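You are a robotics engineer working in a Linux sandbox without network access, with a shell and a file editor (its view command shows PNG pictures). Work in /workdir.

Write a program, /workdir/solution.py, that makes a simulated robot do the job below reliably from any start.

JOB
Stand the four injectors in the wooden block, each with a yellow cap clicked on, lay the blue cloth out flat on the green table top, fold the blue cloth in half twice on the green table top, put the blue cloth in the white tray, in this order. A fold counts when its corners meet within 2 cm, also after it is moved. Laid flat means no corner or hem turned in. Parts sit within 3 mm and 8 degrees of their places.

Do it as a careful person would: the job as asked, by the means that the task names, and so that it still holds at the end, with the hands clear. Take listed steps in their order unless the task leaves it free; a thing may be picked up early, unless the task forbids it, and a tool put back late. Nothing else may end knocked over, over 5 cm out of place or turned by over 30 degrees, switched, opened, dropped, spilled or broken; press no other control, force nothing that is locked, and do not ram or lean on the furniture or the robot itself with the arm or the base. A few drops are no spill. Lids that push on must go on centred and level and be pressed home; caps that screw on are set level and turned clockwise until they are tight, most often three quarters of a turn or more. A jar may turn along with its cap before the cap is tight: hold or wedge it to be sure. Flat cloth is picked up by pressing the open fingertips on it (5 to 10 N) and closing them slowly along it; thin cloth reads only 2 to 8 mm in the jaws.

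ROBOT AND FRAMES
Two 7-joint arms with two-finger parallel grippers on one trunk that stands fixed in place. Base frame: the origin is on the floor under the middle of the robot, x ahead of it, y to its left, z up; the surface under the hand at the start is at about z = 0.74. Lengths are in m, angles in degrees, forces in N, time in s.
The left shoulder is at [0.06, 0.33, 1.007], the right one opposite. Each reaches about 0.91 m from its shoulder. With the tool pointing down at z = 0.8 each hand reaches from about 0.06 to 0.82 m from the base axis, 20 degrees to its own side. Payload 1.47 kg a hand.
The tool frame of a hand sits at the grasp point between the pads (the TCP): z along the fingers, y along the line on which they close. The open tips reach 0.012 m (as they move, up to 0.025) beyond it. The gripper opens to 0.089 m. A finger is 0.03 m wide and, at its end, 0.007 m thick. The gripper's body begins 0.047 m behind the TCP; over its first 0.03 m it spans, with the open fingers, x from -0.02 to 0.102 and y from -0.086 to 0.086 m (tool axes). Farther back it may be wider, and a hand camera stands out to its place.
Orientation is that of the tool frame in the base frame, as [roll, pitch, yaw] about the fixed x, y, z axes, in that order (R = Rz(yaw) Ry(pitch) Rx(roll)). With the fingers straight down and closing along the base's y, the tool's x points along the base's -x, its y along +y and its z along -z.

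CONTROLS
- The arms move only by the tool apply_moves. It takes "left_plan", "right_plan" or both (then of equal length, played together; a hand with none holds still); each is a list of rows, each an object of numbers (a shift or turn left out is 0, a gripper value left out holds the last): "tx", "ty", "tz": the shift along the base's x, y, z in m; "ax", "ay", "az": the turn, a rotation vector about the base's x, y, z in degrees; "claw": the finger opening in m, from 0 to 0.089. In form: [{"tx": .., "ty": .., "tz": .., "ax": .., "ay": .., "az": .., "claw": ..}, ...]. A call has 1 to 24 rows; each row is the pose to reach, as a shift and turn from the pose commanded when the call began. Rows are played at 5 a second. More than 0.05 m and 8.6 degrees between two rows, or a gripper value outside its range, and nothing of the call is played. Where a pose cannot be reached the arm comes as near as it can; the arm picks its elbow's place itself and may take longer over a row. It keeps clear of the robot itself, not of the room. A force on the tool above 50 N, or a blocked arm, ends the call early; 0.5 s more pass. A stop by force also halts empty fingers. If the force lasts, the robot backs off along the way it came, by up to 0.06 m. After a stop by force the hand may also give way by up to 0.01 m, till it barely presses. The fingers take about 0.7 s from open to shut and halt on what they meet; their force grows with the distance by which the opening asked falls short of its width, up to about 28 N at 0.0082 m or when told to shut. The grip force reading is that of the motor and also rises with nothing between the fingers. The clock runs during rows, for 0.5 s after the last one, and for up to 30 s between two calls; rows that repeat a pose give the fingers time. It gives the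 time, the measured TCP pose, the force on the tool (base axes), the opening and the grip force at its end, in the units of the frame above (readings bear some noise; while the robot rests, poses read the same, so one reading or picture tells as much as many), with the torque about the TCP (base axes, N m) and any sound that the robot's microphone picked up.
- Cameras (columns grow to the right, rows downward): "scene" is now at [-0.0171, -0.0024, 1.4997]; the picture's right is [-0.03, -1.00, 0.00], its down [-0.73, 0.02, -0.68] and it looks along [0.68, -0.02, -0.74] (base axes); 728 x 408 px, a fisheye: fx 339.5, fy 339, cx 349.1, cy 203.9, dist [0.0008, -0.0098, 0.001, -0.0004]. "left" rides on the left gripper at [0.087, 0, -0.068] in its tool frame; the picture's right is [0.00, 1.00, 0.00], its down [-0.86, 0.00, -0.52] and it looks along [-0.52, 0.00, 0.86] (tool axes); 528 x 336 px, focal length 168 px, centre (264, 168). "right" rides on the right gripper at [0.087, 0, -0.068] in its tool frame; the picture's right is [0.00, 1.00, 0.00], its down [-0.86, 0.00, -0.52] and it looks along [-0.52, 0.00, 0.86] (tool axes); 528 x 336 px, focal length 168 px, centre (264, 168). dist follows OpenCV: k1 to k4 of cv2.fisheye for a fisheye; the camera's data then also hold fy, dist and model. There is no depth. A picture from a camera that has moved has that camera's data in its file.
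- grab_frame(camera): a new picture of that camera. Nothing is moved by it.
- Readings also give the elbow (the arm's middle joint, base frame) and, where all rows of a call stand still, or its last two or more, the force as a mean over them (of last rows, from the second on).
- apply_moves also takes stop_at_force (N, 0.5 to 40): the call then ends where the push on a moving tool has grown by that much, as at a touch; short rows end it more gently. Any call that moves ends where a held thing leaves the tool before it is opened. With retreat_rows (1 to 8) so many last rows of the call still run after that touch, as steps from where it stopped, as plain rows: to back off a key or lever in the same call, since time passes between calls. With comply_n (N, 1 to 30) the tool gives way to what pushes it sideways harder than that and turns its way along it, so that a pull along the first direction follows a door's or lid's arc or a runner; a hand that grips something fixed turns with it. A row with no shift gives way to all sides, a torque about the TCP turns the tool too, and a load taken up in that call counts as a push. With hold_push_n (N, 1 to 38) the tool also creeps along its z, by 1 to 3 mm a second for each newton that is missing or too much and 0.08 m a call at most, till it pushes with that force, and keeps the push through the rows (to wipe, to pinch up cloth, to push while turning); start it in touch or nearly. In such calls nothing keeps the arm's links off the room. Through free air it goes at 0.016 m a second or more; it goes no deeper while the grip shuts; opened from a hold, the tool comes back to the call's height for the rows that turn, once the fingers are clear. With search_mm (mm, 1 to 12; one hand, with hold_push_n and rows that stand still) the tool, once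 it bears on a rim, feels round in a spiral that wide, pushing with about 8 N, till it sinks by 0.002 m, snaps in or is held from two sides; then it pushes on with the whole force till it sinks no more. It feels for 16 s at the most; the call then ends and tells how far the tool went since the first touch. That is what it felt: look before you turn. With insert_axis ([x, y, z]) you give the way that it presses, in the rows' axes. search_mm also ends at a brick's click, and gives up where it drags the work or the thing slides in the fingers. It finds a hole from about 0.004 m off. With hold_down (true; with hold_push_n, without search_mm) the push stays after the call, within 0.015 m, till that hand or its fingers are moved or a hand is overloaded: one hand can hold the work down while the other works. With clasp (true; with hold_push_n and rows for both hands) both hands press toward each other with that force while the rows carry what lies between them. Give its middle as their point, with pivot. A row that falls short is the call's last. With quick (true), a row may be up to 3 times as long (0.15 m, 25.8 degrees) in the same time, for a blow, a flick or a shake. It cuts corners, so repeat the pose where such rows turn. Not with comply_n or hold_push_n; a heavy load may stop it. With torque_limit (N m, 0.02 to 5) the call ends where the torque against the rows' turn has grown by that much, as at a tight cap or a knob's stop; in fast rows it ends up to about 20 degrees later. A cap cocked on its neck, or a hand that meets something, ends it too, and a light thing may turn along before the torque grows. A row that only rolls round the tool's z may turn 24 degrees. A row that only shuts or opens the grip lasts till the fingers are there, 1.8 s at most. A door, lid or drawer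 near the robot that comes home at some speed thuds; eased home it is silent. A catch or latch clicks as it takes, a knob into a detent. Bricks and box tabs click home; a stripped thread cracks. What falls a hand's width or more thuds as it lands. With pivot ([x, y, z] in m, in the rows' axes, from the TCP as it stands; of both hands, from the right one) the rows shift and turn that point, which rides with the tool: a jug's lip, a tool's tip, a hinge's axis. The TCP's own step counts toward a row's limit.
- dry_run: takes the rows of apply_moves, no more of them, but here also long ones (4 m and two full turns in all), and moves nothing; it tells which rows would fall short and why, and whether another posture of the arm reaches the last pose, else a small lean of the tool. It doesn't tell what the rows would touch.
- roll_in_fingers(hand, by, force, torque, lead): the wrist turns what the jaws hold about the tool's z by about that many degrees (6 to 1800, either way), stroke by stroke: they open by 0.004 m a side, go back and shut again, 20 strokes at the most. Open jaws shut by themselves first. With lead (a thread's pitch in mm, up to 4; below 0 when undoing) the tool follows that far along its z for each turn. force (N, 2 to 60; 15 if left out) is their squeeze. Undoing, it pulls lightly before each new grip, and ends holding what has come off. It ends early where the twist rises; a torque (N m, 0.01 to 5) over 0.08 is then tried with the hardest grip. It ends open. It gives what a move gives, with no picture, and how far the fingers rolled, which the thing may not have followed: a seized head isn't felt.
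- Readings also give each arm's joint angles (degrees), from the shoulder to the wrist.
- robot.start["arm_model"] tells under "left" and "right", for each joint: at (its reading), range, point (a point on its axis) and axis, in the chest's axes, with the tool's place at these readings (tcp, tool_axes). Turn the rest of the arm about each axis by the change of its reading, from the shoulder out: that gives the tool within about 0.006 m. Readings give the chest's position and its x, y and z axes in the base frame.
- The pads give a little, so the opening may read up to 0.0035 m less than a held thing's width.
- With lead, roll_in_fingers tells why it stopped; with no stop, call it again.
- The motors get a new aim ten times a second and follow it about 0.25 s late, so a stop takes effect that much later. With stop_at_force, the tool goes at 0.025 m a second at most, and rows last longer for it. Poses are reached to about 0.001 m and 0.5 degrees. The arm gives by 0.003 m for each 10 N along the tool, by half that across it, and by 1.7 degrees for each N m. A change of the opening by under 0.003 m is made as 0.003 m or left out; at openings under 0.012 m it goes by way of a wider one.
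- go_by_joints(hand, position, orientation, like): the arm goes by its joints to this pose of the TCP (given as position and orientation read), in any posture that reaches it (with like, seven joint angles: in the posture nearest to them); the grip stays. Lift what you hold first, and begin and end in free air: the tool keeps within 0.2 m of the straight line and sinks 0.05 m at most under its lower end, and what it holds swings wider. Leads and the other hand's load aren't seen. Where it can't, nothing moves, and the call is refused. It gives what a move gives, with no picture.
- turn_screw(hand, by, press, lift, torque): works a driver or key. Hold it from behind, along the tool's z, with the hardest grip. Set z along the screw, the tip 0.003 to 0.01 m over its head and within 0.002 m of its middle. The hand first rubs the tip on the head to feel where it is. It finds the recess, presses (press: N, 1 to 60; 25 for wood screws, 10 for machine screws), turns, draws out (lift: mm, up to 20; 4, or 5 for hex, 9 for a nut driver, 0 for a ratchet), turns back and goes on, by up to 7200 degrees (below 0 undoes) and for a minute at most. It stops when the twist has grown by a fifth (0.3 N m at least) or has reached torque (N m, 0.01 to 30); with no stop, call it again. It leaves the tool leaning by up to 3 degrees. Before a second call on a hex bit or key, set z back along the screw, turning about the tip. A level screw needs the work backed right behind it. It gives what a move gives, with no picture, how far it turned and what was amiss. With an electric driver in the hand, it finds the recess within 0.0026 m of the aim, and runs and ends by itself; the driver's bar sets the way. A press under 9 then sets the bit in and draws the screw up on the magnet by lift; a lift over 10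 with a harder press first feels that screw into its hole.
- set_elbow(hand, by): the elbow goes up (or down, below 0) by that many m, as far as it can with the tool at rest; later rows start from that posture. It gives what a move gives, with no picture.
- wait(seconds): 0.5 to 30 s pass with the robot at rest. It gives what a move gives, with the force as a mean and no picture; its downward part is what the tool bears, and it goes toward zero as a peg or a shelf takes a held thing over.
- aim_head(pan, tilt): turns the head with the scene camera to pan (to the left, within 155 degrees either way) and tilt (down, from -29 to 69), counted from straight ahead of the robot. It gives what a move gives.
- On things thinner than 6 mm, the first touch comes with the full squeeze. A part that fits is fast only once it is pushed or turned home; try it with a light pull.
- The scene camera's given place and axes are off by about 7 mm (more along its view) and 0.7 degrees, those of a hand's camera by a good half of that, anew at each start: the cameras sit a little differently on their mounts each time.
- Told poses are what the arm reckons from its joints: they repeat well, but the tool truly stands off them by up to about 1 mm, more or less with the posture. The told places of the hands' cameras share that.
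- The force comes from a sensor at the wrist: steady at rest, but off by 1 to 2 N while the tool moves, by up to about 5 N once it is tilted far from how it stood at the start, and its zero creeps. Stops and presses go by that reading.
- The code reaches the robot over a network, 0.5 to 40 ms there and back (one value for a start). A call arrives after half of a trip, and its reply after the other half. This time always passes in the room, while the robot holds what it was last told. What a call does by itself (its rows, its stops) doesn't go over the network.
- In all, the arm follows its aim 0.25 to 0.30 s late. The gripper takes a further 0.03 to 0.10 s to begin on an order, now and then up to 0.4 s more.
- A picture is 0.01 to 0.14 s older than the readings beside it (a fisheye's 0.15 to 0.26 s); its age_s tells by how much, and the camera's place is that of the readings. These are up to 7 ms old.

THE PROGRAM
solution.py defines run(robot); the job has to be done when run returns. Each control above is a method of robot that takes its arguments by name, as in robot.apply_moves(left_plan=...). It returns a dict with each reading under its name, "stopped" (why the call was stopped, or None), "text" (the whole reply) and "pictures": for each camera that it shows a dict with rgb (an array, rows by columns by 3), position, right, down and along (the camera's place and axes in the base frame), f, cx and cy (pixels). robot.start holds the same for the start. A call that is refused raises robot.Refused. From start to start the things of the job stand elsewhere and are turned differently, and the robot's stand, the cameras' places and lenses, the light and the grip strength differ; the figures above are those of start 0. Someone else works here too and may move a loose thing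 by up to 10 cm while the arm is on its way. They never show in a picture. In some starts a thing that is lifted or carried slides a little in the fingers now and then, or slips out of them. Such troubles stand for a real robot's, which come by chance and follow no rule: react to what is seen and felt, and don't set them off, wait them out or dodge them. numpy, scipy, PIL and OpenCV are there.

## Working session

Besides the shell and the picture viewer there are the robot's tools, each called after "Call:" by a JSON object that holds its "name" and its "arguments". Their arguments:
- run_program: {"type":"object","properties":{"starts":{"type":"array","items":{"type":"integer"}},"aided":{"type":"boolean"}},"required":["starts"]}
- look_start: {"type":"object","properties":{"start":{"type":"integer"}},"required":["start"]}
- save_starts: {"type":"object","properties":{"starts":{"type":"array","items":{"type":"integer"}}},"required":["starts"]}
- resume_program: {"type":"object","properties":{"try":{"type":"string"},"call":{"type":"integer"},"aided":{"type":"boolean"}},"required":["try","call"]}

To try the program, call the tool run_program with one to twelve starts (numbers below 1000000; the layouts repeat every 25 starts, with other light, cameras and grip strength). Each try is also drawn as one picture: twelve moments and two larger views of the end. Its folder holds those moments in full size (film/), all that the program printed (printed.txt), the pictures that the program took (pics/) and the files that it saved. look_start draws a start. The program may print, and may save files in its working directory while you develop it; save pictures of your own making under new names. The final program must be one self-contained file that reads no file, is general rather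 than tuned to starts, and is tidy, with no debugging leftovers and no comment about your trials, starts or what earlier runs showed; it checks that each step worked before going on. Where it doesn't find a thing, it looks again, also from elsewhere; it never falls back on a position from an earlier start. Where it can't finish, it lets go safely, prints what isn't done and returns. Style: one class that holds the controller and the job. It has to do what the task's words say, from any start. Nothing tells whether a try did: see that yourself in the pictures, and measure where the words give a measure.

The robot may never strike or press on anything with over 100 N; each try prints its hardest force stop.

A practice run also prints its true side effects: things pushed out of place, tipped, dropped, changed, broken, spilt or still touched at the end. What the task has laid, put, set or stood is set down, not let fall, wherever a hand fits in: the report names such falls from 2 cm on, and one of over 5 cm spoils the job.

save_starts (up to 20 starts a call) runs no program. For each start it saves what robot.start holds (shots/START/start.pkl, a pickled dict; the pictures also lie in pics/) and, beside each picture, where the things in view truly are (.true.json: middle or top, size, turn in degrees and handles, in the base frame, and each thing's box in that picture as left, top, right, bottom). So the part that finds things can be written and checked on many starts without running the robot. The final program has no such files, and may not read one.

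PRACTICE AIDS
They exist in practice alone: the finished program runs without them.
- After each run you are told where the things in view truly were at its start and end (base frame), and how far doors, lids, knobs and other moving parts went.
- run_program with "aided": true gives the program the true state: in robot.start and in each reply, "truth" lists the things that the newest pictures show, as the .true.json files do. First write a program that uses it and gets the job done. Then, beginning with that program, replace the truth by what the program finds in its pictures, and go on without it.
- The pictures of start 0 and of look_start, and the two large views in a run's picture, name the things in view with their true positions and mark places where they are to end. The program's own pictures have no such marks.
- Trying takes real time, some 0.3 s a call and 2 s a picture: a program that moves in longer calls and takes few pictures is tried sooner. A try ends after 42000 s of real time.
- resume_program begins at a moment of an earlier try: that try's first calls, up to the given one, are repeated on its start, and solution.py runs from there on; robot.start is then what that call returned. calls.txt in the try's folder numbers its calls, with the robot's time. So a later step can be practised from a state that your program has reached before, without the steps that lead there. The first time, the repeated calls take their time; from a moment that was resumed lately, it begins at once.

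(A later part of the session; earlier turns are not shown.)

```bash
cd /workdir; cat dev/05_planning.py dev/10_motion.py dev/11_looking.py
```

```text
# ---------------------------------------------------------------------- room for the hand

def lattice(xs, ys, zs):
    return np.array(list(product(xs, ys, zs)), float)


@lru_cache(maxsize=None)
def gripper_points(opening):
    """Points on the fingers, body, camera and wrist of a hand, in tool axes."""
    profile = [(0, 7, 15), (4, 7, 15), (8, 7, 15), (13, 12, 15), (21, 12, 15), (29, 12, 15), (38, 13, 15),
               (45, 17, 14), (52, 26, 10), (58, 35, 9), (65, 45, 9), (80, 38, 9)]
    fingers = [(part * wide, side * (opening / 2 + out), tip_reach(opening) - back)
               for back, thick, wide in np.array(profile) / 1000 for side in (1, -1) for out in (0, thick)
               for part in (-1, -0.5, 0, 0.5, 1)]
    ring = np.array([heading(angle) for angle in range(0, 360, 18)])
    square = ring / np.abs(ring).max(axis=1, keepdims=True)
    return np.vstack([fingers, lattice(np.linspace(-0.024, 0.026, 5), np.linspace(-0.051, 0.051, 9), [-0.047]),
                      *[square * [wide, 0.052, 0] - UP * back for wide, back in ((0.029, 0.065), (0.032, 0.085), (0.037, 0.12))],
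                      *[ring * wide - UP * back for wide, back in ((0.05, 0.16), (0.05, 0.21), (0.065, 0.26), (0.065, 0.31))],
                      lattice([-0.06, -0.045], [-0.02, 0, 0.02], [-0.072, -0.093, -0.115]),
                      lattice([0.068, 0.083, 0.098], np.linspace(-0.022, 0.022, 4), [-0.058, -0.09]),
                      lattice([0.112], [-0.022, 0, 0.022], [-0.08])])


def obstacles(scene, *left_out):
    """What a hand must keep clear of: each with its distance function and its bounds."""
    boxes = {name: box for name, box in scene.boxes.items() if not any(box is other for other in left_out)}
    solid = [box for name, box in boxes.items() if name not in ("rack", "board")] + scene.heaps
    solid += rack_parts(boxes["rack"]) if "rack" in boxes else []
    if "board" in boxes:
        solid.append(make_box(boxes["board"].top - UP * 0.001, boxes["board"].yaw, SIZES["board"]))
    if "basket" in boxes:
        basket = boxes["basket"]
        solid += [make_box(basket.top + UP * high, basket.yaw, 2 * basket.half + [-2 * inset, -2 * inset, high])
                  for high, inset in ((0.045, 0.035), (0.11, 0.08))]
    things = [thing for thing in scene.things if not any(thing is other for other in left_out)]
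    return Record(floor=scene.table - 0.001, parts=(
        [(box_distance, box, np.abs(box.turn) @ box.half) for box in solid]
        + [(thing_distance, thing, np.abs(thing.axis) * PROFILES[thing.kind].max() + 0.012) for thing in things]))


def clearance(room, points):
    """The least distance of each set of points from all obstacles, up to 0.02 m."""
    least = np.minimum(points[..., 2] - room.floor, 0.02)
    flat = points.reshape(-1, 3)
    low, high = flat.min(axis=0) - 0.02, flat.max(axis=0) + 0.02
    for distance, shape, bounds in room.parts:
        if (shape.place + bounds > low).all() and (shape.place - bounds < high).all():
            near = points[..., 2] < shape.place[2] + bounds[2] + 0.02
            least[near] = np.minimum(least[near], distance(shape, points[near]))
    return least.min(axis=-1)


def placed(points, poses):
    return np.array([place + points @ axes.T for place, axes in poses])


def hold_attitudes():
    """Tool axes in a thing's frame that close across its axis, by turn about that axis and lean from it."""
    turn, lean = np.meshgrid(np.arange(0, 360, 15), np.arange(-180, 180, 10), indexing="ij")
    angles = np.stack([turn.ravel(), lean.ravel()], axis=1)
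    return (Rotation.from_euler("ZY", angles, degrees=True).as_matrix() @ DOWN).reshape(*turn.shape, 3, 3)


def holds(kind):
    """Ways to have a thing between the pads: where along it, how far aside and how deep, and how wide to open."""
    if kind == "cap":
        spots = [(0.0, aside, 0.017, abs(aside) * 25) for aside in (0, 0.005, -0.005, 0.01, -0.01)]
        depths, spares = ((0.004, 0), (0.002, 0.1), (0.0005, 0.3)), ((0.012, 0), (0.006, 0.3))
    else:
        spots = [(along, 0.0, wide, cost) for along, wide, cost in
                 ((0.019, 0.025, 0), (0.012, 0.025, 0.05), (0.026, 0.025, 0.4), (0.0, 0.025, 0.3), (-0.02, 0.019, 0.5))]
        depths, spares = ((0.009, 0), (0.006, 0.15), (0.003, 0.5)), ((0.014, 0), (0.007, 0.3))
    return [Record(along=along, local=np.array([aside, 0, tip_reach(wide) - depth]), width=wide, opening=round(wide + spare, 4),
                   cost=one + two + three)
            for (along, aside, wide, one), (depth, two), (spare, three) in product(spots, depths, spares)]


def hold_pose(thing, axes, hold):
    return thing.place + thing.axis * hold.along - axes @ hold.local, axes


def hold_costs(room, thing, axes, ways, leave):
    """What each way of holding costs for want of room, with the hand there and on its way out."""
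    bodies = np.array([hold_pose(thing, axes, hold)[0] + gripper_points(hold.opening) @ axes.T for hold in ways])
    free = clearance(room, bodies)
    for by in (0.008, 0.02, 0.04):
        if (free > 0.001).any():
            free[free > 0.001] = np.minimum(free[free > 0.001], clearance(room, bodies[free > 0.001] + leave * by))
    slanted = np.array([hold.along < -0.01 for hold in ways]) & (abs(axes[:, 2] @ thing.axis) > 0.3)
    return np.where((free > 0.001) & ~slanted, 1 - np.minimum(free / 0.005, 1), np.inf)


def attitude_costs(axes, azimuth):
    """A first guess at how awkward tool axes are: tilted, rolled or twisted far from the arm's direction."""
    tilt = np.degrees(np.arccos(np.clip(-axes[..., 2, 2], -1, 1)))
    ahead = axes[..., 0] + np.cross(axes[..., 1], -UP)
    twist = np.abs(wrap(np.degrees(np.arctan2(ahead[..., 1], ahead[..., 0])) - azimuth))
    cost = 0.5 * (tilt / 45) ** 2 + 1.5 * np.abs(axes[..., 2, 1]) + twist / 900 + np.maximum(twist - 115, 0) / 60
    return np.where((tilt < 63) & (twist < 165), cost, np.inf)


class Job:
    """The controller of the two arms, and the job that they do."""

    def __init__(self, robot):
        self.robot = robot
        self.state = robot.start
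        self.models = {hand: Record(**{key: np.array(value, float) for key, value in robot.start["arm_model"][hand].items()})
                       for hand in HANDS}
        self.chest = np.array(robot.start["chest position"], float)
        self.mounts = {hand: np.zeros(6) for hand in HANDS}
        self.gains = {hand: np.ones(3, np.float32) for hand in HANDS}
        self.scene = Record(table=0.74, boxes={}, things=[], heaps=[], edges=None, area=None)
        self.heard = ""
        self.failed = []
        self.slid = {}
        self.clicked = set()

    # ------------------------------------------------------------------ readings

    def call(self, name, **arguments):
        reply = getattr(self.robot, name)(**arguments)
        if "left_position" in reply:
            self.state = reply
        self.heard += "".join(line for line in reply["text"].splitlines() if line.startswith("heard"))
        return reply

    def position(self, hand):
        return np.array(self.state[hand + "_position"], float)

    def axes(self, hand):
        return Rotation.from_euler("xyz", self.state[hand + "_orientation"], degrees=True).as_matrix()

    def joints(self, hand):
        return np.array(self.state[hand + "_joint angles"], float)

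    def width(self, hand):
        return self.state[hand + "_gripper_width"]

    def force(self, hand):
        return np.array(self.state[hand + "_force"], float)

    # ------------------------------------------------------------------ postures

    def azimuth(self, hand, place):
        """The direction from the hand's shoulder to a place."""
        return bearing(np.asarray(place) - self.chest - self.models[hand].point[0])

    def posture(self, hand, place, axes, near=None):
        """The joint angles of the plain elbow-up posture for a pose, or None; near is a posture to go on from."""
        if near is None:
            swing = self.azimuth(hand, place - 0.2 * axes[:, 2])
            twist = wrap(bearing(axes[:, 0] + np.cross(axes[:, 1], -UP)) - swing)
            joints = np.array([-SIDE[hand] * swing, 0.0, 0.0, 110.0, 0.0, 70.0, SIDE[hand] * twist])
        else:
            joints = np.array(near, float)
        moving = [0, 1, 3, 4, 5, 6]
        for _ in range(30):
            reached, turned, jacobian = arm_chain(self.models[hand], joints)
            miss = np.r_[place - self.chest - reached, cv2.Rodrigues(axes @ turned.T)[0][:, 0]]
            if np.abs(miss).max() < 0.001:
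                if near is None:
                    joints[6] = wrap(joints[6])
                return joints
            part = jacobian[:, moving]
            change = np.degrees(np.linalg.solve(part.T @ part + 1e-4 * np.eye(6), part.T @ miss))
            joints[moving] += change * min(1.0, 20.0 / np.abs(change).max())
        return None

    def path_strain(self, hand, poses):
        """The worst strain of the arm along a path of poses."""
        joints, worst = None, 0.0
        for place, axes in self.between(poses, 0.06, 20.0):
            joints = self.posture(hand, place, axes, joints)
            worst = max(worst, strain(joints))
            if worst > 2:
                break
        return worst

    def leaning(self, hand, place, yaw):
        """A pose with the fingers down, leaning outward only as much as the reach demands."""
        place = np.asarray(place, float)
        across = heading(self.azimuth(hand, place) - 90)
        for lean in range(0, 64, 4):
            axes = spin(across * np.radians(lean)) @ attitude(yaw)
            joints = self.posture(hand, place, axes)
            if joints is not None and joints[3] > 58:
                break
        return place, axes

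    # ------------------------------------------------------------------ moving

    @staticmethod
    def steps(start, end, step, turn):
        angle = Rotation.from_matrix(end[1] @ start[1].T).magnitude()
        return max(int(np.ceil(max(np.linalg.norm(end[0] - start[0]) / step, np.degrees(angle) / turn) - 1e-6)), 1)

    @staticmethod
    def leg(start, end, count):
        vector = Rotation.from_matrix(end[1] @ start[1].T).as_rotvec()
        return [(start[0] + (end[0] - start[0]) * part, spin(vector * part) @ start[1])
                for part in np.arange(1, count + 1) / count]

    def between(self, poses, step, turn):
        """The poses along a path, no farther apart than a step and a turn."""
        return poses[:1] + [pose for start, end in zip(poses, poses[1:])
                            for pose in self.leg(start, end, self.steps(start, end, step, turn))]

    def pose(self, hand):
        return self.position(hand), self.axes(hand)

    def follow(self, paths, step=0.04, claws=None, **options):
        """Lead the hands together through their waypoints, each a pose or a place; tell whether they got there."""
        ends = {hand: self.pose(hand) for hand in paths}
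        tracks = {hand: [] for hand in paths}
        for points in zip(*paths.values()):
            starts = ends
            ends = {hand: (np.asarray(point[0], float), point[1]) if isinstance(point, tuple)
                    else (np.asarray(point, float), starts[hand][1]) for hand, point in zip(paths, points)}
            count = max(self.steps(starts[hand], ends[hand], step, 7.5) for hand in paths)
            for hand in paths:
                tracks[hand] += self.leg(starts[hand], ends[hand], count)
        for first in range(0, len(next(iter(tracks.values()))), 22):
            plans = {}
            for hand, track in tracks.items():
                place, axes = self.pose(hand)
                rows = [dict(zip(("tx", "ty", "tz", "ax", "ay", "az"), map(float, np.r_[
                    goal - place, Rotation.from_matrix(turned @ axes.T).as_rotvec(degrees=True)])))
                    for goal, turned in track[first:first + 22]]
                if claws and hand in claws:
                    rows = [dict(row, claw=float(claws[hand])) for row in rows]
                plans[hand + "_plan"] = rows + rows[-1:] * 2
            if self.call("apply_moves", **plans, **options)["stopped"]:
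                return False
        return all(np.linalg.norm(self.position(hand) - ends[hand][0]) < 0.005 for hand in paths)

    def move(self, hand, place, axes=None, claw=None, **options):
        goal = (place, self.axes(hand) if axes is None else axes)
        return self.follow({hand: [goal]}, claws=None if claw is None else {hand: claw}, **options)

    def shift(self, hand, by, **options):
        return self.move(hand, self.position(hand) + by, **options)

    def grip(self, hands, opening):
        hands = [hands] if isinstance(hands, str) else hands
        self.call("apply_moves", **{hand + "_plan": [{"claw": float(opening)}] for hand in hands})

    def swing(self, hand, place, axes):
        """Go by the joints, through free air, to a pose in the plain posture."""
        joints = self.posture(hand, np.asarray(place, float), axes)
        if joints is None:
            raise Trouble(f"the {hand} hand cannot reach where it has to go")
        self.call("go_by_joints", hand=hand, position=[float(v) for v in place], like=[float(v) for v in joints],
                  orientation=[float(v) for v in Rotation.from_matrix(axes).as_euler("xyz", degrees=True)])

    def travel(self, hand, goal, opening=None, held=None):
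        """Take a hand, and what it holds, to a pose by the lowest way that is clear and easy on the arm."""
        start, room = self.pose(hand), obstacles(self.scene, *([held.thing] if held else []))
        body = gripper_points(round(max(self.width(hand), opening or 0.0), 3))
        body = np.vstack([body, held.skin]) if held else body
        needed = min(0.012, *clearance(room, placed(body, [start, goal]))) - 0.001
        middle, options = (start[0] + goal[0]) / 2, []
        for twist in (None, 0, 60, -60, 110, -110):
            midway = [] if twist is None else [(middle, attitude(self.azimuth(hand, middle) + twist))]
            for rise in (None, *np.arange(0, 0.2, 0.015)):
                way = [start, *midway, goal]
                if rise is not None:
                    level = max(start[0][2], goal[0][2]) + rise
                    way = [(at(place, level), axes) for place, axes in way]
                if clearance(room, placed(body, self.between(way, 0.012, 8.0))).min() > (needed if rise is None else 0.011):
                    break
            options.append((self.path_strain(hand, [start, *way, goal]), way))
            if options[-1][0] < 1.05:
                break
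        worst, way = min(options, key=lambda option: option[0])
        if worst > 1.6:
            high = at(start[0], max(start[0][2], goal[0][2], self.scene.table + 0.27))
            self.move(hand, high)
            self.swing(hand, at(goal[0], high[2]), goal[1])
            way = []
        stops = [pose for index, pose in enumerate(way) if np.linalg.norm(pose[0] - start[0]) > 0.001 and index < len(way) - 1]
        corners = [pose for pose in stops + way[-1:] if np.linalg.norm(pose[0] - goal[0]) > 0.001 for _ in range(2)]
        return self.follow({hand: corners + [goal]}, claws=None if opening is None else {hand: opening})

    # ------------------------------------------------------------------ looking

    def view(self, hand):
        """A new picture of a hand's camera, with its pose and its colours set right."""
        self.call("wait", seconds=0.5)
        view = make_view(self.call("grab_frame", camera=hand)["pictures"][hand], self.mounts[hand], self.gains[hand])
        if self.width(hand) < OPEN - 0.004:
            points, hidden = gripper_points(round(self.width(hand), 3)), np.zeros(view.free.shape, np.uint8)
            for side, low, high in product((1, -1), (-0.016,), (0.03,)):
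                finger = points[(side * points[:, 1] >= 0) & (points[:, 2] > low) & (points[:, 2] < high)]
                cv2.fillConvexPoly(hidden, cv2.convexHull(project(view, placed(finger, [self.pose(hand)])[0]).astype(np.int32)), 1)
            hidden[250:] = 1
            view.free = view.free & (cv2.dilate(hidden, np.ones((9, 9), np.uint8)) == 0)
        return read_colours(view)

    def watch(self, hand, eye, targets):
        """A view of some places from an eye point, or from as little above it as the hand's room allows."""
        room, now = obstacles(self.scene), self.axes(hand)
        best = (np.inf, None)
        for rise in np.arange(0, 0.2, 0.025):
            place, options = np.asarray(eye, float) + UP * rise, []
            for yaw, pitch in product(range(-180, 180, 20), (0, -15, -30, -45)):
                axes = attitude(yaw, pitch)
                camera = Record(place=place, axes=axes @ CAMERA_AXES, f=185.0, centre=np.array([264.0, 168.0]))
                missed = 1 - sample(gripper_mask(), project(camera, targets)).mean()
                turn = Rotation.from_matrix(axes @ now.T).magnitude()
                options.append((5 * missed + 0.15 * turn + 12 * rise + 0.3 * attitude_costs(axes, self.azimuth(hand, place)), axes))
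            for cost, axes in sorted(options, key=lambda option: option[0]):
                pose = (place - axes @ CAMERA_AT, axes)
                if cost < best[0] and clearance(room, placed(gripper_points(OPEN), [pose]))[0] > 0.015:
                    effort = strain(self.posture(hand, *pose))
                    if effort < 1.1:
                        best = min(best, (cost + effort ** 2, pose), key=lambda option: option[0])
        if best[1] is not None:
            self.travel(hand, best[1], OPEN)
        return self.view(hand)

    def calibrate(self, hand, middle):
        """Find how the hand's camera sits on its mount, from views of the bare table."""
        azimuth, pictures, best = self.azimuth(hand, middle), [], np.inf
        for twist, pitch, height in ((-80, -20, 0.22), (-25, 0, 0.18), (25, -28, 0.25), (80, -20, 0.22), (40, 0, 0.17), (-45, -25, 0.2)):
            axes = attitude(azimuth + twist, pitch)
            sight = axes @ CAMERA_AXES[:, 2]
            eye = middle + sight * height / sight[2] - heading(azimuth + twist) * 0.03
            self.travel(hand, (eye - axes @ CAMERA_AT, axes), OPEN)
            view = self.view(hand)
            pictures.append(dict(view.picture, rgb=view.rgb))
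            if len(pictures) in (4, 6):
                error, best = mount_error(pictures, middle)
                self.mounts[hand] = error
                if best < 0.0005:
                    break
        if DEBUG: print('cal', hand, self.mounts[hand], best)

    def park(self, hand):
        place = self.chest + [0.38, SIDE[hand] * 0.45, 0.08]
        self.travel(hand, (place, attitude(0)), OPEN)

    def set_up(self):
        """Get to know the cameras and the things that stay where they are."""
        scene, views = self.scene, []
        for hand in HANDS:
            self.swing(hand, self.chest + [0.42, 0.05 + SIDE[hand] * 0.29, 0.1], attitude(0, -30))
            self.grip(hand, OPEN)
        for hand in HANDS:
            view = self.view(hand)
            shown = view.rgb[is_green(view.rgb) & view.free]
            if len(shown) < 2000:
                raise Trouble("the green table top is not in view")
            self.gains[hand] = TABLE_COLOUR / np.median(shown, axis=0)
            views.append(read_colours(make_view(view.picture, self.mounts[hand], self.gains[hand])))
        middle = at(self.chest + [0.55, 0, 0], scene.table)
        scene.edges = table_edges(views, middle)
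        block = find_box(views, "block", middle + [0, 0.1, 0.062], (0.3, 0.5))
        bare = at(block.top + [0.03, -0.33, 0], scene.table)
        self.park("left")
        self.calibrate("right", bare)
        self.park("right")
        self.calibrate("left", bare)
        square = lattice((-0.12, 0, 0.2, 0.42), (-0.25, 0, 0.35), [-0.05])
        views = [self.watch("left", block.top + [0.1, side, 0.36], block.top + square) for side in (-0.15, 0.1)]
        scene.boxes = {"block": find_box(views, "block", block.top, 0.15),
                       "rack": find_box(views, "rack", at(block.top, scene.table + 0.06), 0.18, range(-40, 41, 4)),
                       "tray": find_box(views, "tray", at(block.top + [0.25, 0, 0], scene.table + 0.022), (0.15, 0.3), range(-44, 46, 4)),
                       "basket": find_box(views, "basket", at(block.top + [0, 0.25, 0], scene.table + 0.045), 0.15, range(-24, 25, 4))}
        self.place_board()
        grid = level_grid(bare + [0, -0.25, 0.02], 0.28, 0.005)
        cloth = grid[ndimage.binary_opening(evidence(views, "blue", grid)[0] > 0.4, iterations=2)]
        if len(cloth):
            scene.heaps = [make_box((cloth.min(axis=0) + cloth.max(axis=0)) / 2 + UP * 0.03, 0.0, np.ptp(cloth, axis=0) + [0.02, 0.02, 0.05])]

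    def place_board(self):
        scene, rack = self.scene, self.scene.boxes["rack"]
        board = make_box(rack.top - RACK_ON_BOARD * rack.turn[:, 0] - UP * SIZES["rack"][2], rack.yaw, SIZES["board"])
        scene.boxes["board"] = board
        scene.area = (board.top[:2] + [0.03, -0.17], np.array([0.22, 0.35]))

    def follow_box(self, views, name, reach):
        """Bring a box up to date, on the level where it shows best."""
        old, table = self.scene.boxes[name], self.scene.table
        levels = (table + 0.062, table + 0.05) if name == "block" else (old.top[2],)
        finds = [find_box(views, name, at(old.top, level), reach, old.yaw + np.arange(-32, 33, 4)) for level in levels]
        found = max(finds, key=lambda box: box.match + box.clearness + 0.1 * (box.top[2] == old.top[2]))
        if found.match > 0.25:
            self.scene.boxes[name] = found

    def survey(self):
        """Find the block, the injectors and the caps anew, looking from more places while some are missing."""
        scene, views = self.scene, []
        eyes = [(0.0, -0.30), (0.06, -0.14), (0.045, 0.11), (-0.09, 0.0), (0.045, -0.02), (-0.07, 0.13), (0.14, 0.0), (-0.08, -0.2), (0.12, -0.3)]
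        if self.position("left")[1] > scene.boxes["board"].top[1] - 0.12:
            eyes[:4] = eyes[3::-1]
        for eye in eyes:
            board = scene.boxes["board"]
            place = board.top + board.turn @ at(eye, 0.24)
            middle = board.top + board.turn @ [0.0, min(0.0, eye[1] + 0.06), 0.01]
            views.append(self.watch("left", place, middle + lattice(np.linspace(-0.14, 0.12, 4), np.linspace(-0.14, 0.12, 4), [0])))
            if len(views) in (4, 6, 9):
                self.read_scene(views)
                if len(scene.things) == 8:
                    break

    def read_scene(self, views):
        scene = self.scene
        self.follow_box(views, "rack", 0.11)
        self.follow_box(views, "block", 0.13)
        self.place_board()
        for view in views:
            prepare(view, scene)
        scene.views, scene.things = views, []
        for name in ("block", "rack"):
            box = scene.boxes[name]
            for index, (hole, shown) in enumerate(zip(holes_of(box), filled_holes(views, box))):
                capped = name == "block" and evidence(views, "cap", hole + lattice((-0.004, 0.004), (-0.004, 0.004), [0.048]))[0].mean() > 0.55
                for kind, height, there in (("injector", 0.002, shown > 0.38), ("cap", 0.043, capped)):
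                    if there:
                        scene.things.append(make_thing(kind, hole + UP * height, UP, (name, index)))
                        claim(views, scene.things[-1])
        for kind in PROFILES:
            scene.things += find_loose(views, scene, kind, max(4 - len(self.things(kind)), 0))

    def things(self, kind, seat=None):
        """The things of a kind: all, those in the block or the rack, or the loose ones."""
        return [thing for thing in self.scene.things if thing.kind == kind and seat in (None, thing.seat[0])]

    def look_closer(self, thing, eyes):
        """Fit a thing anew to views from close by; tell whether it is still there."""
        scene = self.scene
        views = [self.watch("left", thing.place + eye, thing.place + lattice((-0.035, 0.035), (-0.035, 0.035), [0])) for eye in eyes]
        return self.refit(thing, views)

    def refit(self, thing, views):
        scene = self.scene
        for view in views:
            prepare(view, scene)
        for other in scene.things:
            if other is not thing:
                claim(views, other)
        if thing.kind == "cap":
            found = fit_cap(views, scene, [(thing.place, level) for level in supports(scene, thing.place)])
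        else:
            found = fit_injector(views, scene, thing)
        if DEBUG: print('  refit', thing.kind, found.place - thing.place, found.axis, 'mis %.2f sure %.2f' % (found.misfit, found.sure), found.sound)
        if found.sound and np.linalg.norm(found.place - thing.place) < 0.012:
            vars(thing).update(vars(found))
            return True
        return False
```

```bash
cd /workdir; cat dev/12_handling.py dev/13_injectors.py dev/dbg.py dev/e13.py
```

```text
    # ------------------------------------------------------------------ handling

    def plan(self, thing, goals, *passed):
        """The best way for the left hand to take a thing and bring it to one of the goals, or None."""
        room, local, ways = obstacles(self.scene, thing), hold_attitudes(), holds(thing.kind)
        ends = [thing] + goals
        axes = np.array([frame_of(end.axis) @ local for end in ends])
        costs = np.array([attitude_costs(turned, self.azimuth("left", end.place)) + end.cost for end, turned in zip(ends, axes)])
        for place, turned in self.failed:
            if np.linalg.norm(place - thing.place) < 0.01:
                costs[0] += 1.5 * np.exp(-((axes[0] - turned) ** 2).sum(axis=(-1, -2)) / 0.3)
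        pairs = costs[0][None, :, None] + costs[1:, None]

        @lru_cache(maxsize=None)
        def judge(index, turn, lean):
            turned = axes[index, turn, lean]
            cost = hold_costs(room, ends[index], turned, ways, -turned[:, 2])
            if not np.isfinite(cost).any():
                return cost
            effort = strain(self.posture("left", *hold_pose(ends[index], turned, ways[0])))
            return cost + (effort ** 2 if effort < 1.15 else np.inf)

        best, extras = None, np.array([hold.cost for hold in ways])
        for flat in np.argsort(pairs, axis=None)[:np.isfinite(pairs).sum()]:
            goal, turn, turn_there, lean = map(int, np.unravel_index(flat, pairs.shape))
            if (best and pairs.flat[flat] > best.cost - 0.25) or judge.cache_info().misses > 700:
                break
            if np.isfinite(judge(0, turn, lean)).any():
                total = pairs.flat[flat] + extras + judge(0, turn, lean) + judge(goal + 1, turn_there, lean)
                if total.min() < (best.cost if best else np.inf):
                    hold = ways[np.argmin(total)]
                    best = Record(cost=total.min(), thing=thing, hold=hold, goal=goals[goal], axes=axes[0, turn, lean],
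                                  axes_there=axes[goal + 1, turn_there, lean])
        if DEBUG: print('  plan', thing.kind, thing.place, thing.axis, judge.cache_info().misses, best and ('cost %.2f' % best.cost, Rotation.from_matrix(best.axes @ DOWN).as_euler('ZYX', degrees=True).round(), Rotation.from_matrix(best.axes_there @ DOWN).as_euler('ZYX', degrees=True).round(), best.hold.along, best.hold.local, best.hold.opening, best.goal.place))
        return best

    def creep(self, goal, force, step=0.005):
        """Move the left hand to a place until it meets something; tell how far short it stopped."""
        self.move("left", goal, step=step, stop_at_force=force)
        return float(np.linalg.norm(self.position("left") - goal))

    def back_off(self, opening):
        """Open the left hand's fingers and draw them out along themselves."""
        self.grip("left", opening)
        self.shift("left", -0.04 * self.axes("left")[:, 2], step=0.015)

    def holding(self, plan):
        return abs(self.width("left") - plan.hold.width) < (0.006 if plan.thing.kind == "cap" else 0.0035)

    def take(self, plan):
        """Take the planned hold and lift the thing free; tell whether it is in the hand."""
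        thing, hold = plan.thing, plan.hold
        place, axes = hold_pose(thing, plan.axes, hold)
        self.failed.append((thing.place, axes))
        if not self.travel("left", (place - 0.04 * axes[:, 2], axes), hold.opening):
            return False
        if thing.seat[0] == "loose":
            view = self.view("left")
            prepare(view, self.scene)
            for other in self.scene.things:
                if other is not thing:
                    claim([view], other)
            found = fit_outline([view], thing, on_its_level, 3)
            if DEBUG: print('  hover', found.place - thing.place, 'mis %.2f' % found.misfit, found.sound)
            if found.misfit < 9 and (not found.sound or apart(found.place, thing.place) > 0.006):
                return False
        if self.creep(place, 6) > 0.003:
            if DEBUG: print('  blocked', self.position("left") - place)
            self.back_off(hold.opening)
            return False
        self.grip("left", 0.0)
        skin = skin_of(thing)
        plan.skin = (skin - place) @ axes
        if self.holding(plan):
            room, body = obstacles(self.scene, thing), placed(gripper_points(hold.width), [(place, axes)])[0]
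            away = unit(-self.scene.boxes["rack"].turn[:, 0] + 0.3 * UP)

            def snugness(way):
                offsets = [way * 0.01, way * 0.02] + [way * 0.02 + UP * rise for rise in (0.01, 0.02, 0.03, 0.04)]
                return -min(clearance(room, np.array([np.vstack([body, skin]) + offset for offset in offsets])).min(), 0.002)

            ways = [UP] if thing.axis[2] > 0.95 else [UP, -axes[:, 2], unit(thing.axis + 0.3 * UP), away]
            out = place + 0.02 * min(ways, key=snugness)
            rise = 0.035 if thing.seat[0] != "loose" or thing.axis[2] > 0.95 and thing.kind == "injector" else 0.005
            if self.follow({"left": [out, out + UP * rise]}, step=0.005, stop_at_force=15) and self.holding(plan):
                self.failed.pop()
                return True
            if self.holding(plan):
                self.creep(place, 6)
        if DEBUG: print('  no hold', self.width("left"), self.state["stopped"])
        self.back_off(hold.opening)
        return False

    def bring(self, plan, above):
        """Carry the held thing to a little above its goal."""
        place, axes = hold_pose(plan.goal, plan.axes_there, plan.hold)
        self.travel("left", (place + UP * above, axes), held=plan)
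        return self.holding(plan) and np.linalg.norm(self.position("left") - place - UP * above) < 0.005

    def set_down(self, plan):
        """Put the held thing on the table at its goal."""
        if self.bring(plan, 0.02) or self.holding(plan):
            self.creep(hold_pose(plan.goal, plan.axes_there, plan.hold)[0], 4, 0.004)
        self.back_off(plan.hold.opening + 0.004)

    def free_spot(self, thing):
        """A roomy place on the bare table within easy reach of the left hand."""
        scene, board = self.scene, self.scene.boxes["board"]
        spots = at(board.top, scene.table + 0.01) + lattice(np.arange(-0.1, 0.16, 0.015), np.arange(-0.5, -0.15, 0.015), [0])
        size = 0.045 if thing.kind == "injector" else 0.01
        room = np.min([box_distance(box, spots) for box in (*scene.boxes.values(), *scene.heaps)], axis=0) - 0.03
        for other in scene.things:
            if other is not thing:
                room = np.minimum(room, thing_distance(other, spots))
        room = np.minimum(room - size, inside_by(scene.edges, spots) - 0.03)
        green = evidence(scene.views, "green", spots[:, None] + lattice((-0.02, 0, 0.02), (-0.02, 0, 0.02), [-0.01]))[0].mean(axis=1)
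        reach = np.linalg.norm((spots - self.chest - self.models["left"].point[0])[:, :2], axis=1)
        score = np.minimum(room, 0.065) + 0.02 * green - 0.6 * np.maximum(np.abs(reach - 0.52) - 0.12, 0)
        return spots[np.argmax(score - 0.02 * np.linalg.norm(spots - thing.place, axis=1))]

    def resting_goals(self, thing, rises):
        """Ways for a thing to be set on a free spot, with its axis rising by these angles at these costs."""
        spot, goals = self.free_spot(thing), []
        azimuth = self.azimuth("left", spot)
        for rise, cost in rises:
            for turn in range(0, 360, 30) if abs(rise) < 90 else [0]:
                axis = heading(azimuth + turn) * np.cos(np.radians(rise)) + UP * np.sin(np.radians(rise))
                for drop in (0.0003,) if thing.kind == "injector" else (0.0003, 0.003):
                    goal = make_thing(thing.kind, at(spot, self.scene.table + depth_below(thing.kind, axis[2]) + drop), axis)
                    goal.cost = cost + 100 * drop + (0.4 * abs(abs(wrap(turn)) - 90) / 90 if thing.kind == "injector" else 0)
                    goals.append(goal)
        return goals

    def slide(self, name, by):
        """Take the block, or the wall of the laundry basket, between the fingers and slide it."""
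        box, options = self.scene.boxes[name], []
        room = obstacles(self.scene, box)
        if name == "block":
            spots, yaws, opening, shut = box.top + np.outer((0, 0.023, -0.023, 0.046, -0.046, 0.07, -0.07), box.turn[:, 1]), (-90, 90), 0.066, 0.0
        else:
            wall = box.top - box.turn[:, 1] * (box.half[1] - 0.003)
            spots, yaws, opening, shut = wall + np.outer((0, 0.02, -0.02, 0.04, -0.04, 0.06, -0.06), box.turn[:, 0]), (0,), 0.018, 0.013
        for spot, yaw, roll in product(spots, yaws, (0, 10, -10)):
            axes = attitude(box.yaw + yaw, 0, roll)
            pose = (spot - UP * 0.011 - axes[:, 2] * tip_reach(opening), axes)
            free = clearance(room, placed(gripper_points(opening), [(pose[0] + UP * rise, axes) for rise in (0, 0.02, 0.04)])).min()
            effort = max(strain(self.posture("left", pose[0] + part * by, axes)) for part in (0, 1))
            options.append((effort ** 2 + 10 * apart(spot, spots[0]) + abs(roll) / 20 - 300 * min(free, 0.004), free, pose))
        _, free, (place, axes) = min(options, key=lambda option: option[0])
        if DEBUG: print('  slide', name, by, free, place)
        if free < 0 or not self.travel("left", (place + UP * 0.05, axes), opening):
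            return False
        reached = self.creep(place, 8) < 0.004
        if reached:
            self.grip("left", shut)
            start = self.position("left")
            self.creep(start + by, 22)
            done = (self.position("left") - start) * [1, 1, 0]
            self.scene.boxes[name] = make_box(box.top + done, box.yaw, 2 * box.half)
            self.slid[name] = self.slid.get(name, 0) + done
        self.grip("left", opening)
        self.shift("left", UP * 0.05, step=0.015)
        return reached

    # ------------------------------------------------------------------ injectors and caps

    def in_the_open(self, thing):
        return min(box_distance(box, thing.place) for box in self.scene.boxes.values()) > 0.055

    def examine(self, thing):
        """Look at a loose thing from above and from a side; a cap on its side is looked at from both ends."""
        if thing.kind == "injector":
            along = unit(thing.axis * [1, 1, 0]) if thing.axis[2] < 0.8 else unit((self.scene.boxes["block"].top - thing.place) * [-1, -1, 0])
            return self.look_closer(thing, [UP * 0.14 + along * 0.07, UP * 0.14 - along * 0.07])
        views = [self.watch("left", thing.place + UP * 0.11, thing.place + lattice((-0.02, 0.02), (-0.02, 0.02), [0]))]
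        if not self.refit(thing, views):
            return False
        for end in (1, -1):
            if abs(thing.axis[2]) < 0.5 and thing.sure < 0.25:
                ends = unit(thing.axis * np.sign(thing.axis @ (thing.place - self.chest))) * end
                views.append(self.watch("left", thing.place + UP * 0.11 + ends * 0.09, thing.place + lattice((-0.02, 0.02), (-0.02, 0.02), [0])))
                self.refit(thing, views)
        return True

    def lay_out(self, thing):
        """Bring a loose thing to the bare table: an injector lying, a cap turned toward standing."""
        if thing.kind == "injector":
            return self.plan(thing, self.resting_goals(thing, [(0, 0.0)]))
        if thing.axis[2] > 0.5:
            return self.plan(thing, self.resting_goals(thing, [(90, 0.0)]))
        rise = 0 if abs(thing.axis[2]) < 0.5 else -90
        plan = self.plan(thing, self.resting_goals(thing, [(rise + 70, 0.0)]))
        if plan is None and not self.in_the_open(thing):
            plan = self.plan(thing, self.resting_goals(thing, [(rise, 0.0)]))
        if plan is None and not self.in_the_open(thing):
            thing.axis, axis = UP, thing.axis
            plan = self.plan(thing, self.resting_goals(thing, [(90, 0.0)]))
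            thing.axis = UP if plan else axis
        return plan

    def hole_goals(self):
        block, goals = self.scene.boxes["block"], []
        taken = [thing.seat[1] for thing in self.things("injector", "block")]
        for index, hole in enumerate(holes_of(block)):
            if index not in taken:
                goals.append(make_thing("injector", hole + UP * 0.002, UP, ("block", index)))
                goals[-1].cost = 0.6 * (len(goals) - 1)
        return goals

    def move_out(self, thing):
        """Lay a thing out if it can be taken; tell whether anything was tried."""
        if self.lay_out(thing) is None:
            return False
        if self.examine(thing):
            if thing.kind == "cap" and thing.axis[2] > 0.5 and self.in_the_open(thing):
                return True
            plan = self.lay_out(thing)
            if plan is None:
                return False
            if self.take(plan):
                self.set_down(plan)
        return True

    def give_up_hold(self, plan):
        """Lay what the hand holds on the bare table again."""
        if not self.holding(plan):
            self.back_off(OPEN)
            return
        self.shift("left", UP * 0.05, step=0.015)
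        local, room = frame_of(plan.goal.axis).T @ plan.axes_there, obstacles(self.scene, plan.thing)
        options = []
        for goal, turn in product(self.resting_goals(plan.thing, [(0, 0.0), (90, 0.0 if plan.thing.kind == "cap" else 9.0)]), range(0, 360, 15)):
            axes = frame_of(goal.axis) @ spin(UP * np.radians(turn)) @ local
            options.append((attitude_costs(axes, self.azimuth("left", goal.place)) + goal.cost, goal, axes))
        for cost, goal, axes in sorted(options, key=lambda option: option[0]):
            pose = hold_pose(goal, axes, plan.hold)
            if clearance(room, placed(gripper_points(plan.hold.opening), [pose]))[0] > -0.001 and strain(self.posture("left", *pose)) < 1.15:
                plan.goal, plan.axes_there = goal, axes
                break
        self.set_down(plan)

    def insert(self, thing):
        """Stand an injector in a free hole of the block; tell whether anything was tried."""
        if self.plan(thing, self.hole_goals()) is None:
            return False
        if thing.seat[0] == "loose" and not self.examine(thing):
            return True
        plan = self.plan(thing, self.hole_goals())
        if plan is None or not self.take(plan):
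            return plan is not None
        if self.bring(plan, 0.057) and self.sink(hold_pose(plan.goal, plan.axes_there, plan.hold)[0]):
            self.back_off(plan.hold.opening)
        else:
            self.give_up_hold(plan)
        return True

    def sink(self, seat):
        """Lower the held injector into its hole; circling the nozzle in the hole brings the loose block into line."""
        for force in (3, 5, 8, 12):
            self.creep(seat - UP * 0.012, force, 0.004)
            left = self.position("left")[2] - seat[2]
            if DEBUG: print('  sink', left, self.force("left"), self.width("left"))
            if left < 0.012:
                if left > 0.003:
                    self.creep(seat - UP * 0.004, 10, 0.003)
                return left > -0.009
            if left > 0.038 or self.width("left") < 0.015:
                return False
            centre = seat + UP * (max(left, 0.024) + 0.004)
            self.follow({"left": [centre] + [centre + heading(turn * 24) * (0.0072 - 0.0012 * turn / 42) for turn in range(42)] + [centre]})
        return False

    def put_on(self, cap):
        """Put a standing cap on an injector that has none; tell whether anything was tried."""
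        capped, goals = [thing.seat for thing in self.things("cap", "block")], []
        for injector in self.things("injector", "block"):
            if injector.seat not in capped:
                goals.append(make_thing("cap", injector.place + UP * 0.042, UP, injector.seat))
                goals[-1].cost = 0.0
        if not goals:
            return False
        if not self.examine(cap):
            return True
        if cap.axis[2] < 0.5:
            plan = self.lay_out(cap)
            if plan and self.take(plan):
                self.set_down(plan)
            return plan is not None
        plan = self.plan(cap, goals[:1])
        if plan is None or not self.take(plan):
            return plan is not None
        seat, self.heard = hold_pose(plan.goal, plan.axes_there, plan.hold)[0], ""
        if self.bring(plan, 0.02):
            self.move("left", seat + UP * 0.015)
            self.creep(seat - UP * 0.006, 3, 0.002)
            if DEBUG: print('  cap touch', self.position("left") - seat)
            if self.position("left")[2] > seat[2] + 0.004:
                self.call("apply_moves", left_plan=[{}] * 3, hold_push_n=10, search_mm=4)
                if DEBUG: print('  cap search', self.position("left") - seat, self.force("left"))
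            if -0.0045 < self.position("left")[2] - seat[2] < 0.004 and self.holding(plan):
                top = plan.goal.place + (self.position("left") - seat) * [1, 1, 0] + UP * 0.007
                self.back_off(plan.hold.opening)
                self.press(top, plan.goal.seat)
                return True
        self.give_up_hold(plan)
        return True

    def press(self, top, seat):
        """Press a cap home with the shut fingertips, and listen for its click."""
        axes = attitude(self.scene.boxes["block"].yaw - 90)
        self.travel("left", (top + UP * (TIP + 0.012), axes), 0.0)
        self.creep(top + UP * (TIP - 0.006), 3, 0.002)
        rest = self.position("left")
        for force in (20, 38, 38):
            if "snap" not in self.heard and rest[2] > top[2] + TIP - 0.005:
                self.call("apply_moves", left_plan=[{}] * 9, hold_push_n=force)
        if DEBUG: print('  press', rest - top - UP * TIP, self.heard)
        if "snap" in self.heard:
            self.clicked.add(seat)
        self.shift("left", UP * 0.06, step=0.02)

    def make_room(self, thing):
        """Slide the block or the laundry basket away from a thing that cannot be taken."""
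        boxes = self.scene.boxes
        board, block, basket = boxes["board"], boxes["block"], boxes["basket"]
        if "basket" not in self.slid and box_distance(basket, thing.place) < 0.04:
            return self.slide("basket", basket.turn[:, 1] * 0.04)
        if box_distance(block, thing.place) < 0.1:
            side = -np.sign((thing.place - block.top) @ block.turn[:, 0])
            room = obstacles(self.scene, block, board, *self.things("injector", "block"), *self.things("cap", "block"))
            front = block.place + lattice([side * block.half[0]], np.linspace(-1, 1, 25) * block.half[1], (-0.018, -0.01, 0.02)) @ block.turn.T
            way = 0.0
            while way < 0.08 and clearance(room, front + block.turn[:, 0] * side * (way + 0.005)) > 0.003 and \
                    abs((block.top - board.top) @ board.turn[:, 0] + side * way) < 0.09:
                way += 0.005
            if way > 0.012:
                return self.slide("block", block.turn[:, 0] * side * way)
        return False

    def next_step(self):
        """Do the next thing that brings the injectors and caps nearer their places; tell whether there was one."""
        loose = self.things("cap", "loose") + self.things("injector", "loose")
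        standing = [thing for thing in loose if thing.kind == "injector" and thing.axis[2] > 0.9]
        cramped = [thing for thing in loose if not self.in_the_open(thing) and all(thing is not other for other in standing)]
        cramped.sort(key=lambda thing: sum(np.linalg.norm(place - thing.place) < 0.01 for place, _ in self.failed))
        if any(self.move_out(thing) for thing in cramped):
            return True
        if any(self.insert(thing) for thing in standing + self.things("injector", "rack")):
            return True
        if any(self.make_room(thing) for thing in cramped + standing):
            return True
        for name, by in list(self.slid.items()):
            if not cramped and self.slide(name, -by):
                del self.slid[name]
                return True
        lying = [thing for thing in self.things("injector", "loose") if self.in_the_open(thing)]
        if any(self.insert(thing) for thing in lying) or any(self.move_out(thing) for thing in lying + standing):
            return True
        for cap in self.things("cap", "block"):
            if cap.seat not in self.clicked:
                self.heard = ""
                self.press(cap.place + UP * 0.007, cap.seat)
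                return True
        return any(self.put_on(cap) for cap in self.things("cap", "loose") if self.in_the_open(cap))

    def injectors_done(self):
        return (len(self.things("injector", "block")) == 4 and not self.slid
                and sum(cap.seat in self.clicked for cap in self.things("cap", "block")) == 4)

    def stand_injectors(self):
        idle = 0
        for _ in range(50):
            self.survey()
            if self.injectors_done():
                return
            idle = 0 if self.next_step() else idle + 1
            if idle == 3:
                break
        raise Trouble("not all four injectors stand in the block with their caps clicked on")

import time, pickle, builtins, os
np.set_printoptions(precision=4,suppress=True,linewidth=200,legacy='1.25')
_log=open('log.txt','w')
def print(*a,**k): builtins.print(*a,file=_log,flush=True,**k)
START=int(os.getcwd().split('start')[-1]) if 'start' in os.getcwd() else 0
DEBUG=1
class Dbg(Job):
    truth=None; n=0
    def call(s,name,**k):
        s.n+=1
        o=Job.call(s,name,**k)
        if o.get('truth'):
            s.truth=o['truth']
            for t in s.truth: s.seen[t['name'],tuple(t.get('centre',()))]=t
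        if o.get('stopped') and not k.get('stop_at_force'): print('  #%d STOP'%s.n,name,o['stopped'])
        for line in o['text'].split('\n'):
            if line.strip() and line!='taken' and not line.startswith(('stopped in','left_','right_','clock','chest','head pan','left joints','right joints','truth')): print('  #%d TEXT'%s.n,line[:300])
        return o
    def follow(s,paths,**k):
        ok=Job.follow(s,paths,**k)
        if not ok and not s.state.get('stopped'):
            for h in paths: print('  #%d SHORT'%s.n,h,paths[h][-1][0],s.position(h),s.joints(h))
        return ok
    def true(s,n): return [t for t in (s.truth or s.robot.start.get('truth') or []) if t['name']==n]
    def survey(s):
        t0=time.process_time(); Job.survey(s); sc=s.scene; b=sc.boxes['board'].top
        T=[t for t in s.seen.values()] if s.truth else []
        print('#%d t=%.0f SURVEY %d views cpu %.1f block'%(s.n,s.state['clock'],len(sc.views),time.process_time()),((sc.boxes['block'].top-b)*1000).round(),'%.1f'%sc.boxes['block'].yaw,'seated',[t.kind[0]+t.seat[0][0]+str(t.seat[1]) for t in sc.things if t.seat[0]!='loose'])
        for t in sc.things:
            if t.seat[0]=='loose':
                e=''
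                c=[x for x in T if t.kind in x['name'] and 'board' not in x['name']]
                if c: x=min(c,key=lambda x:np.linalg.norm(t.place-x['centre'])); e='err %s tilt %d'%(((t.place-x['centre'])*1000).round(),x['tilt'])
                print('     ',t.kind[:3],((t.place-b)*1000).round(),t.axis.round(2),'%.2f'%t.misfit,e)
        s.seen={}
    seen={}
    def pic(s,c): return s.call('grab_frame',camera=c)['pictures'][c]
    def cl(s,tag='',cam='scene'):
        s.pic(cam)
        for c in s.true('blue cloth'):
            print('#%d %.1f %s'%(s.n,s.state['clock'],tag),c['own_corners'],c['lies_open'],c['top_z'],'w',s.width('left'),s.width('right'))
            return np.array(c['own_corners'])
def spread(k): return max(np.linalg.norm(a-b) for a in k for b in k)
def run(robot):
    j=Dbg(robot)
    try:
        j.set_up(); print({k:(b.top.round(3),round(b.yaw,1)) for k,b in j.scene.boxes.items()},j.scene.heaps and j.scene.heaps[0].top)
        j.stand_injectors(); print('DONE',j.n,j.state['clock'])
    except Exception:
        import traceback; print(traceback.format_exc())
```

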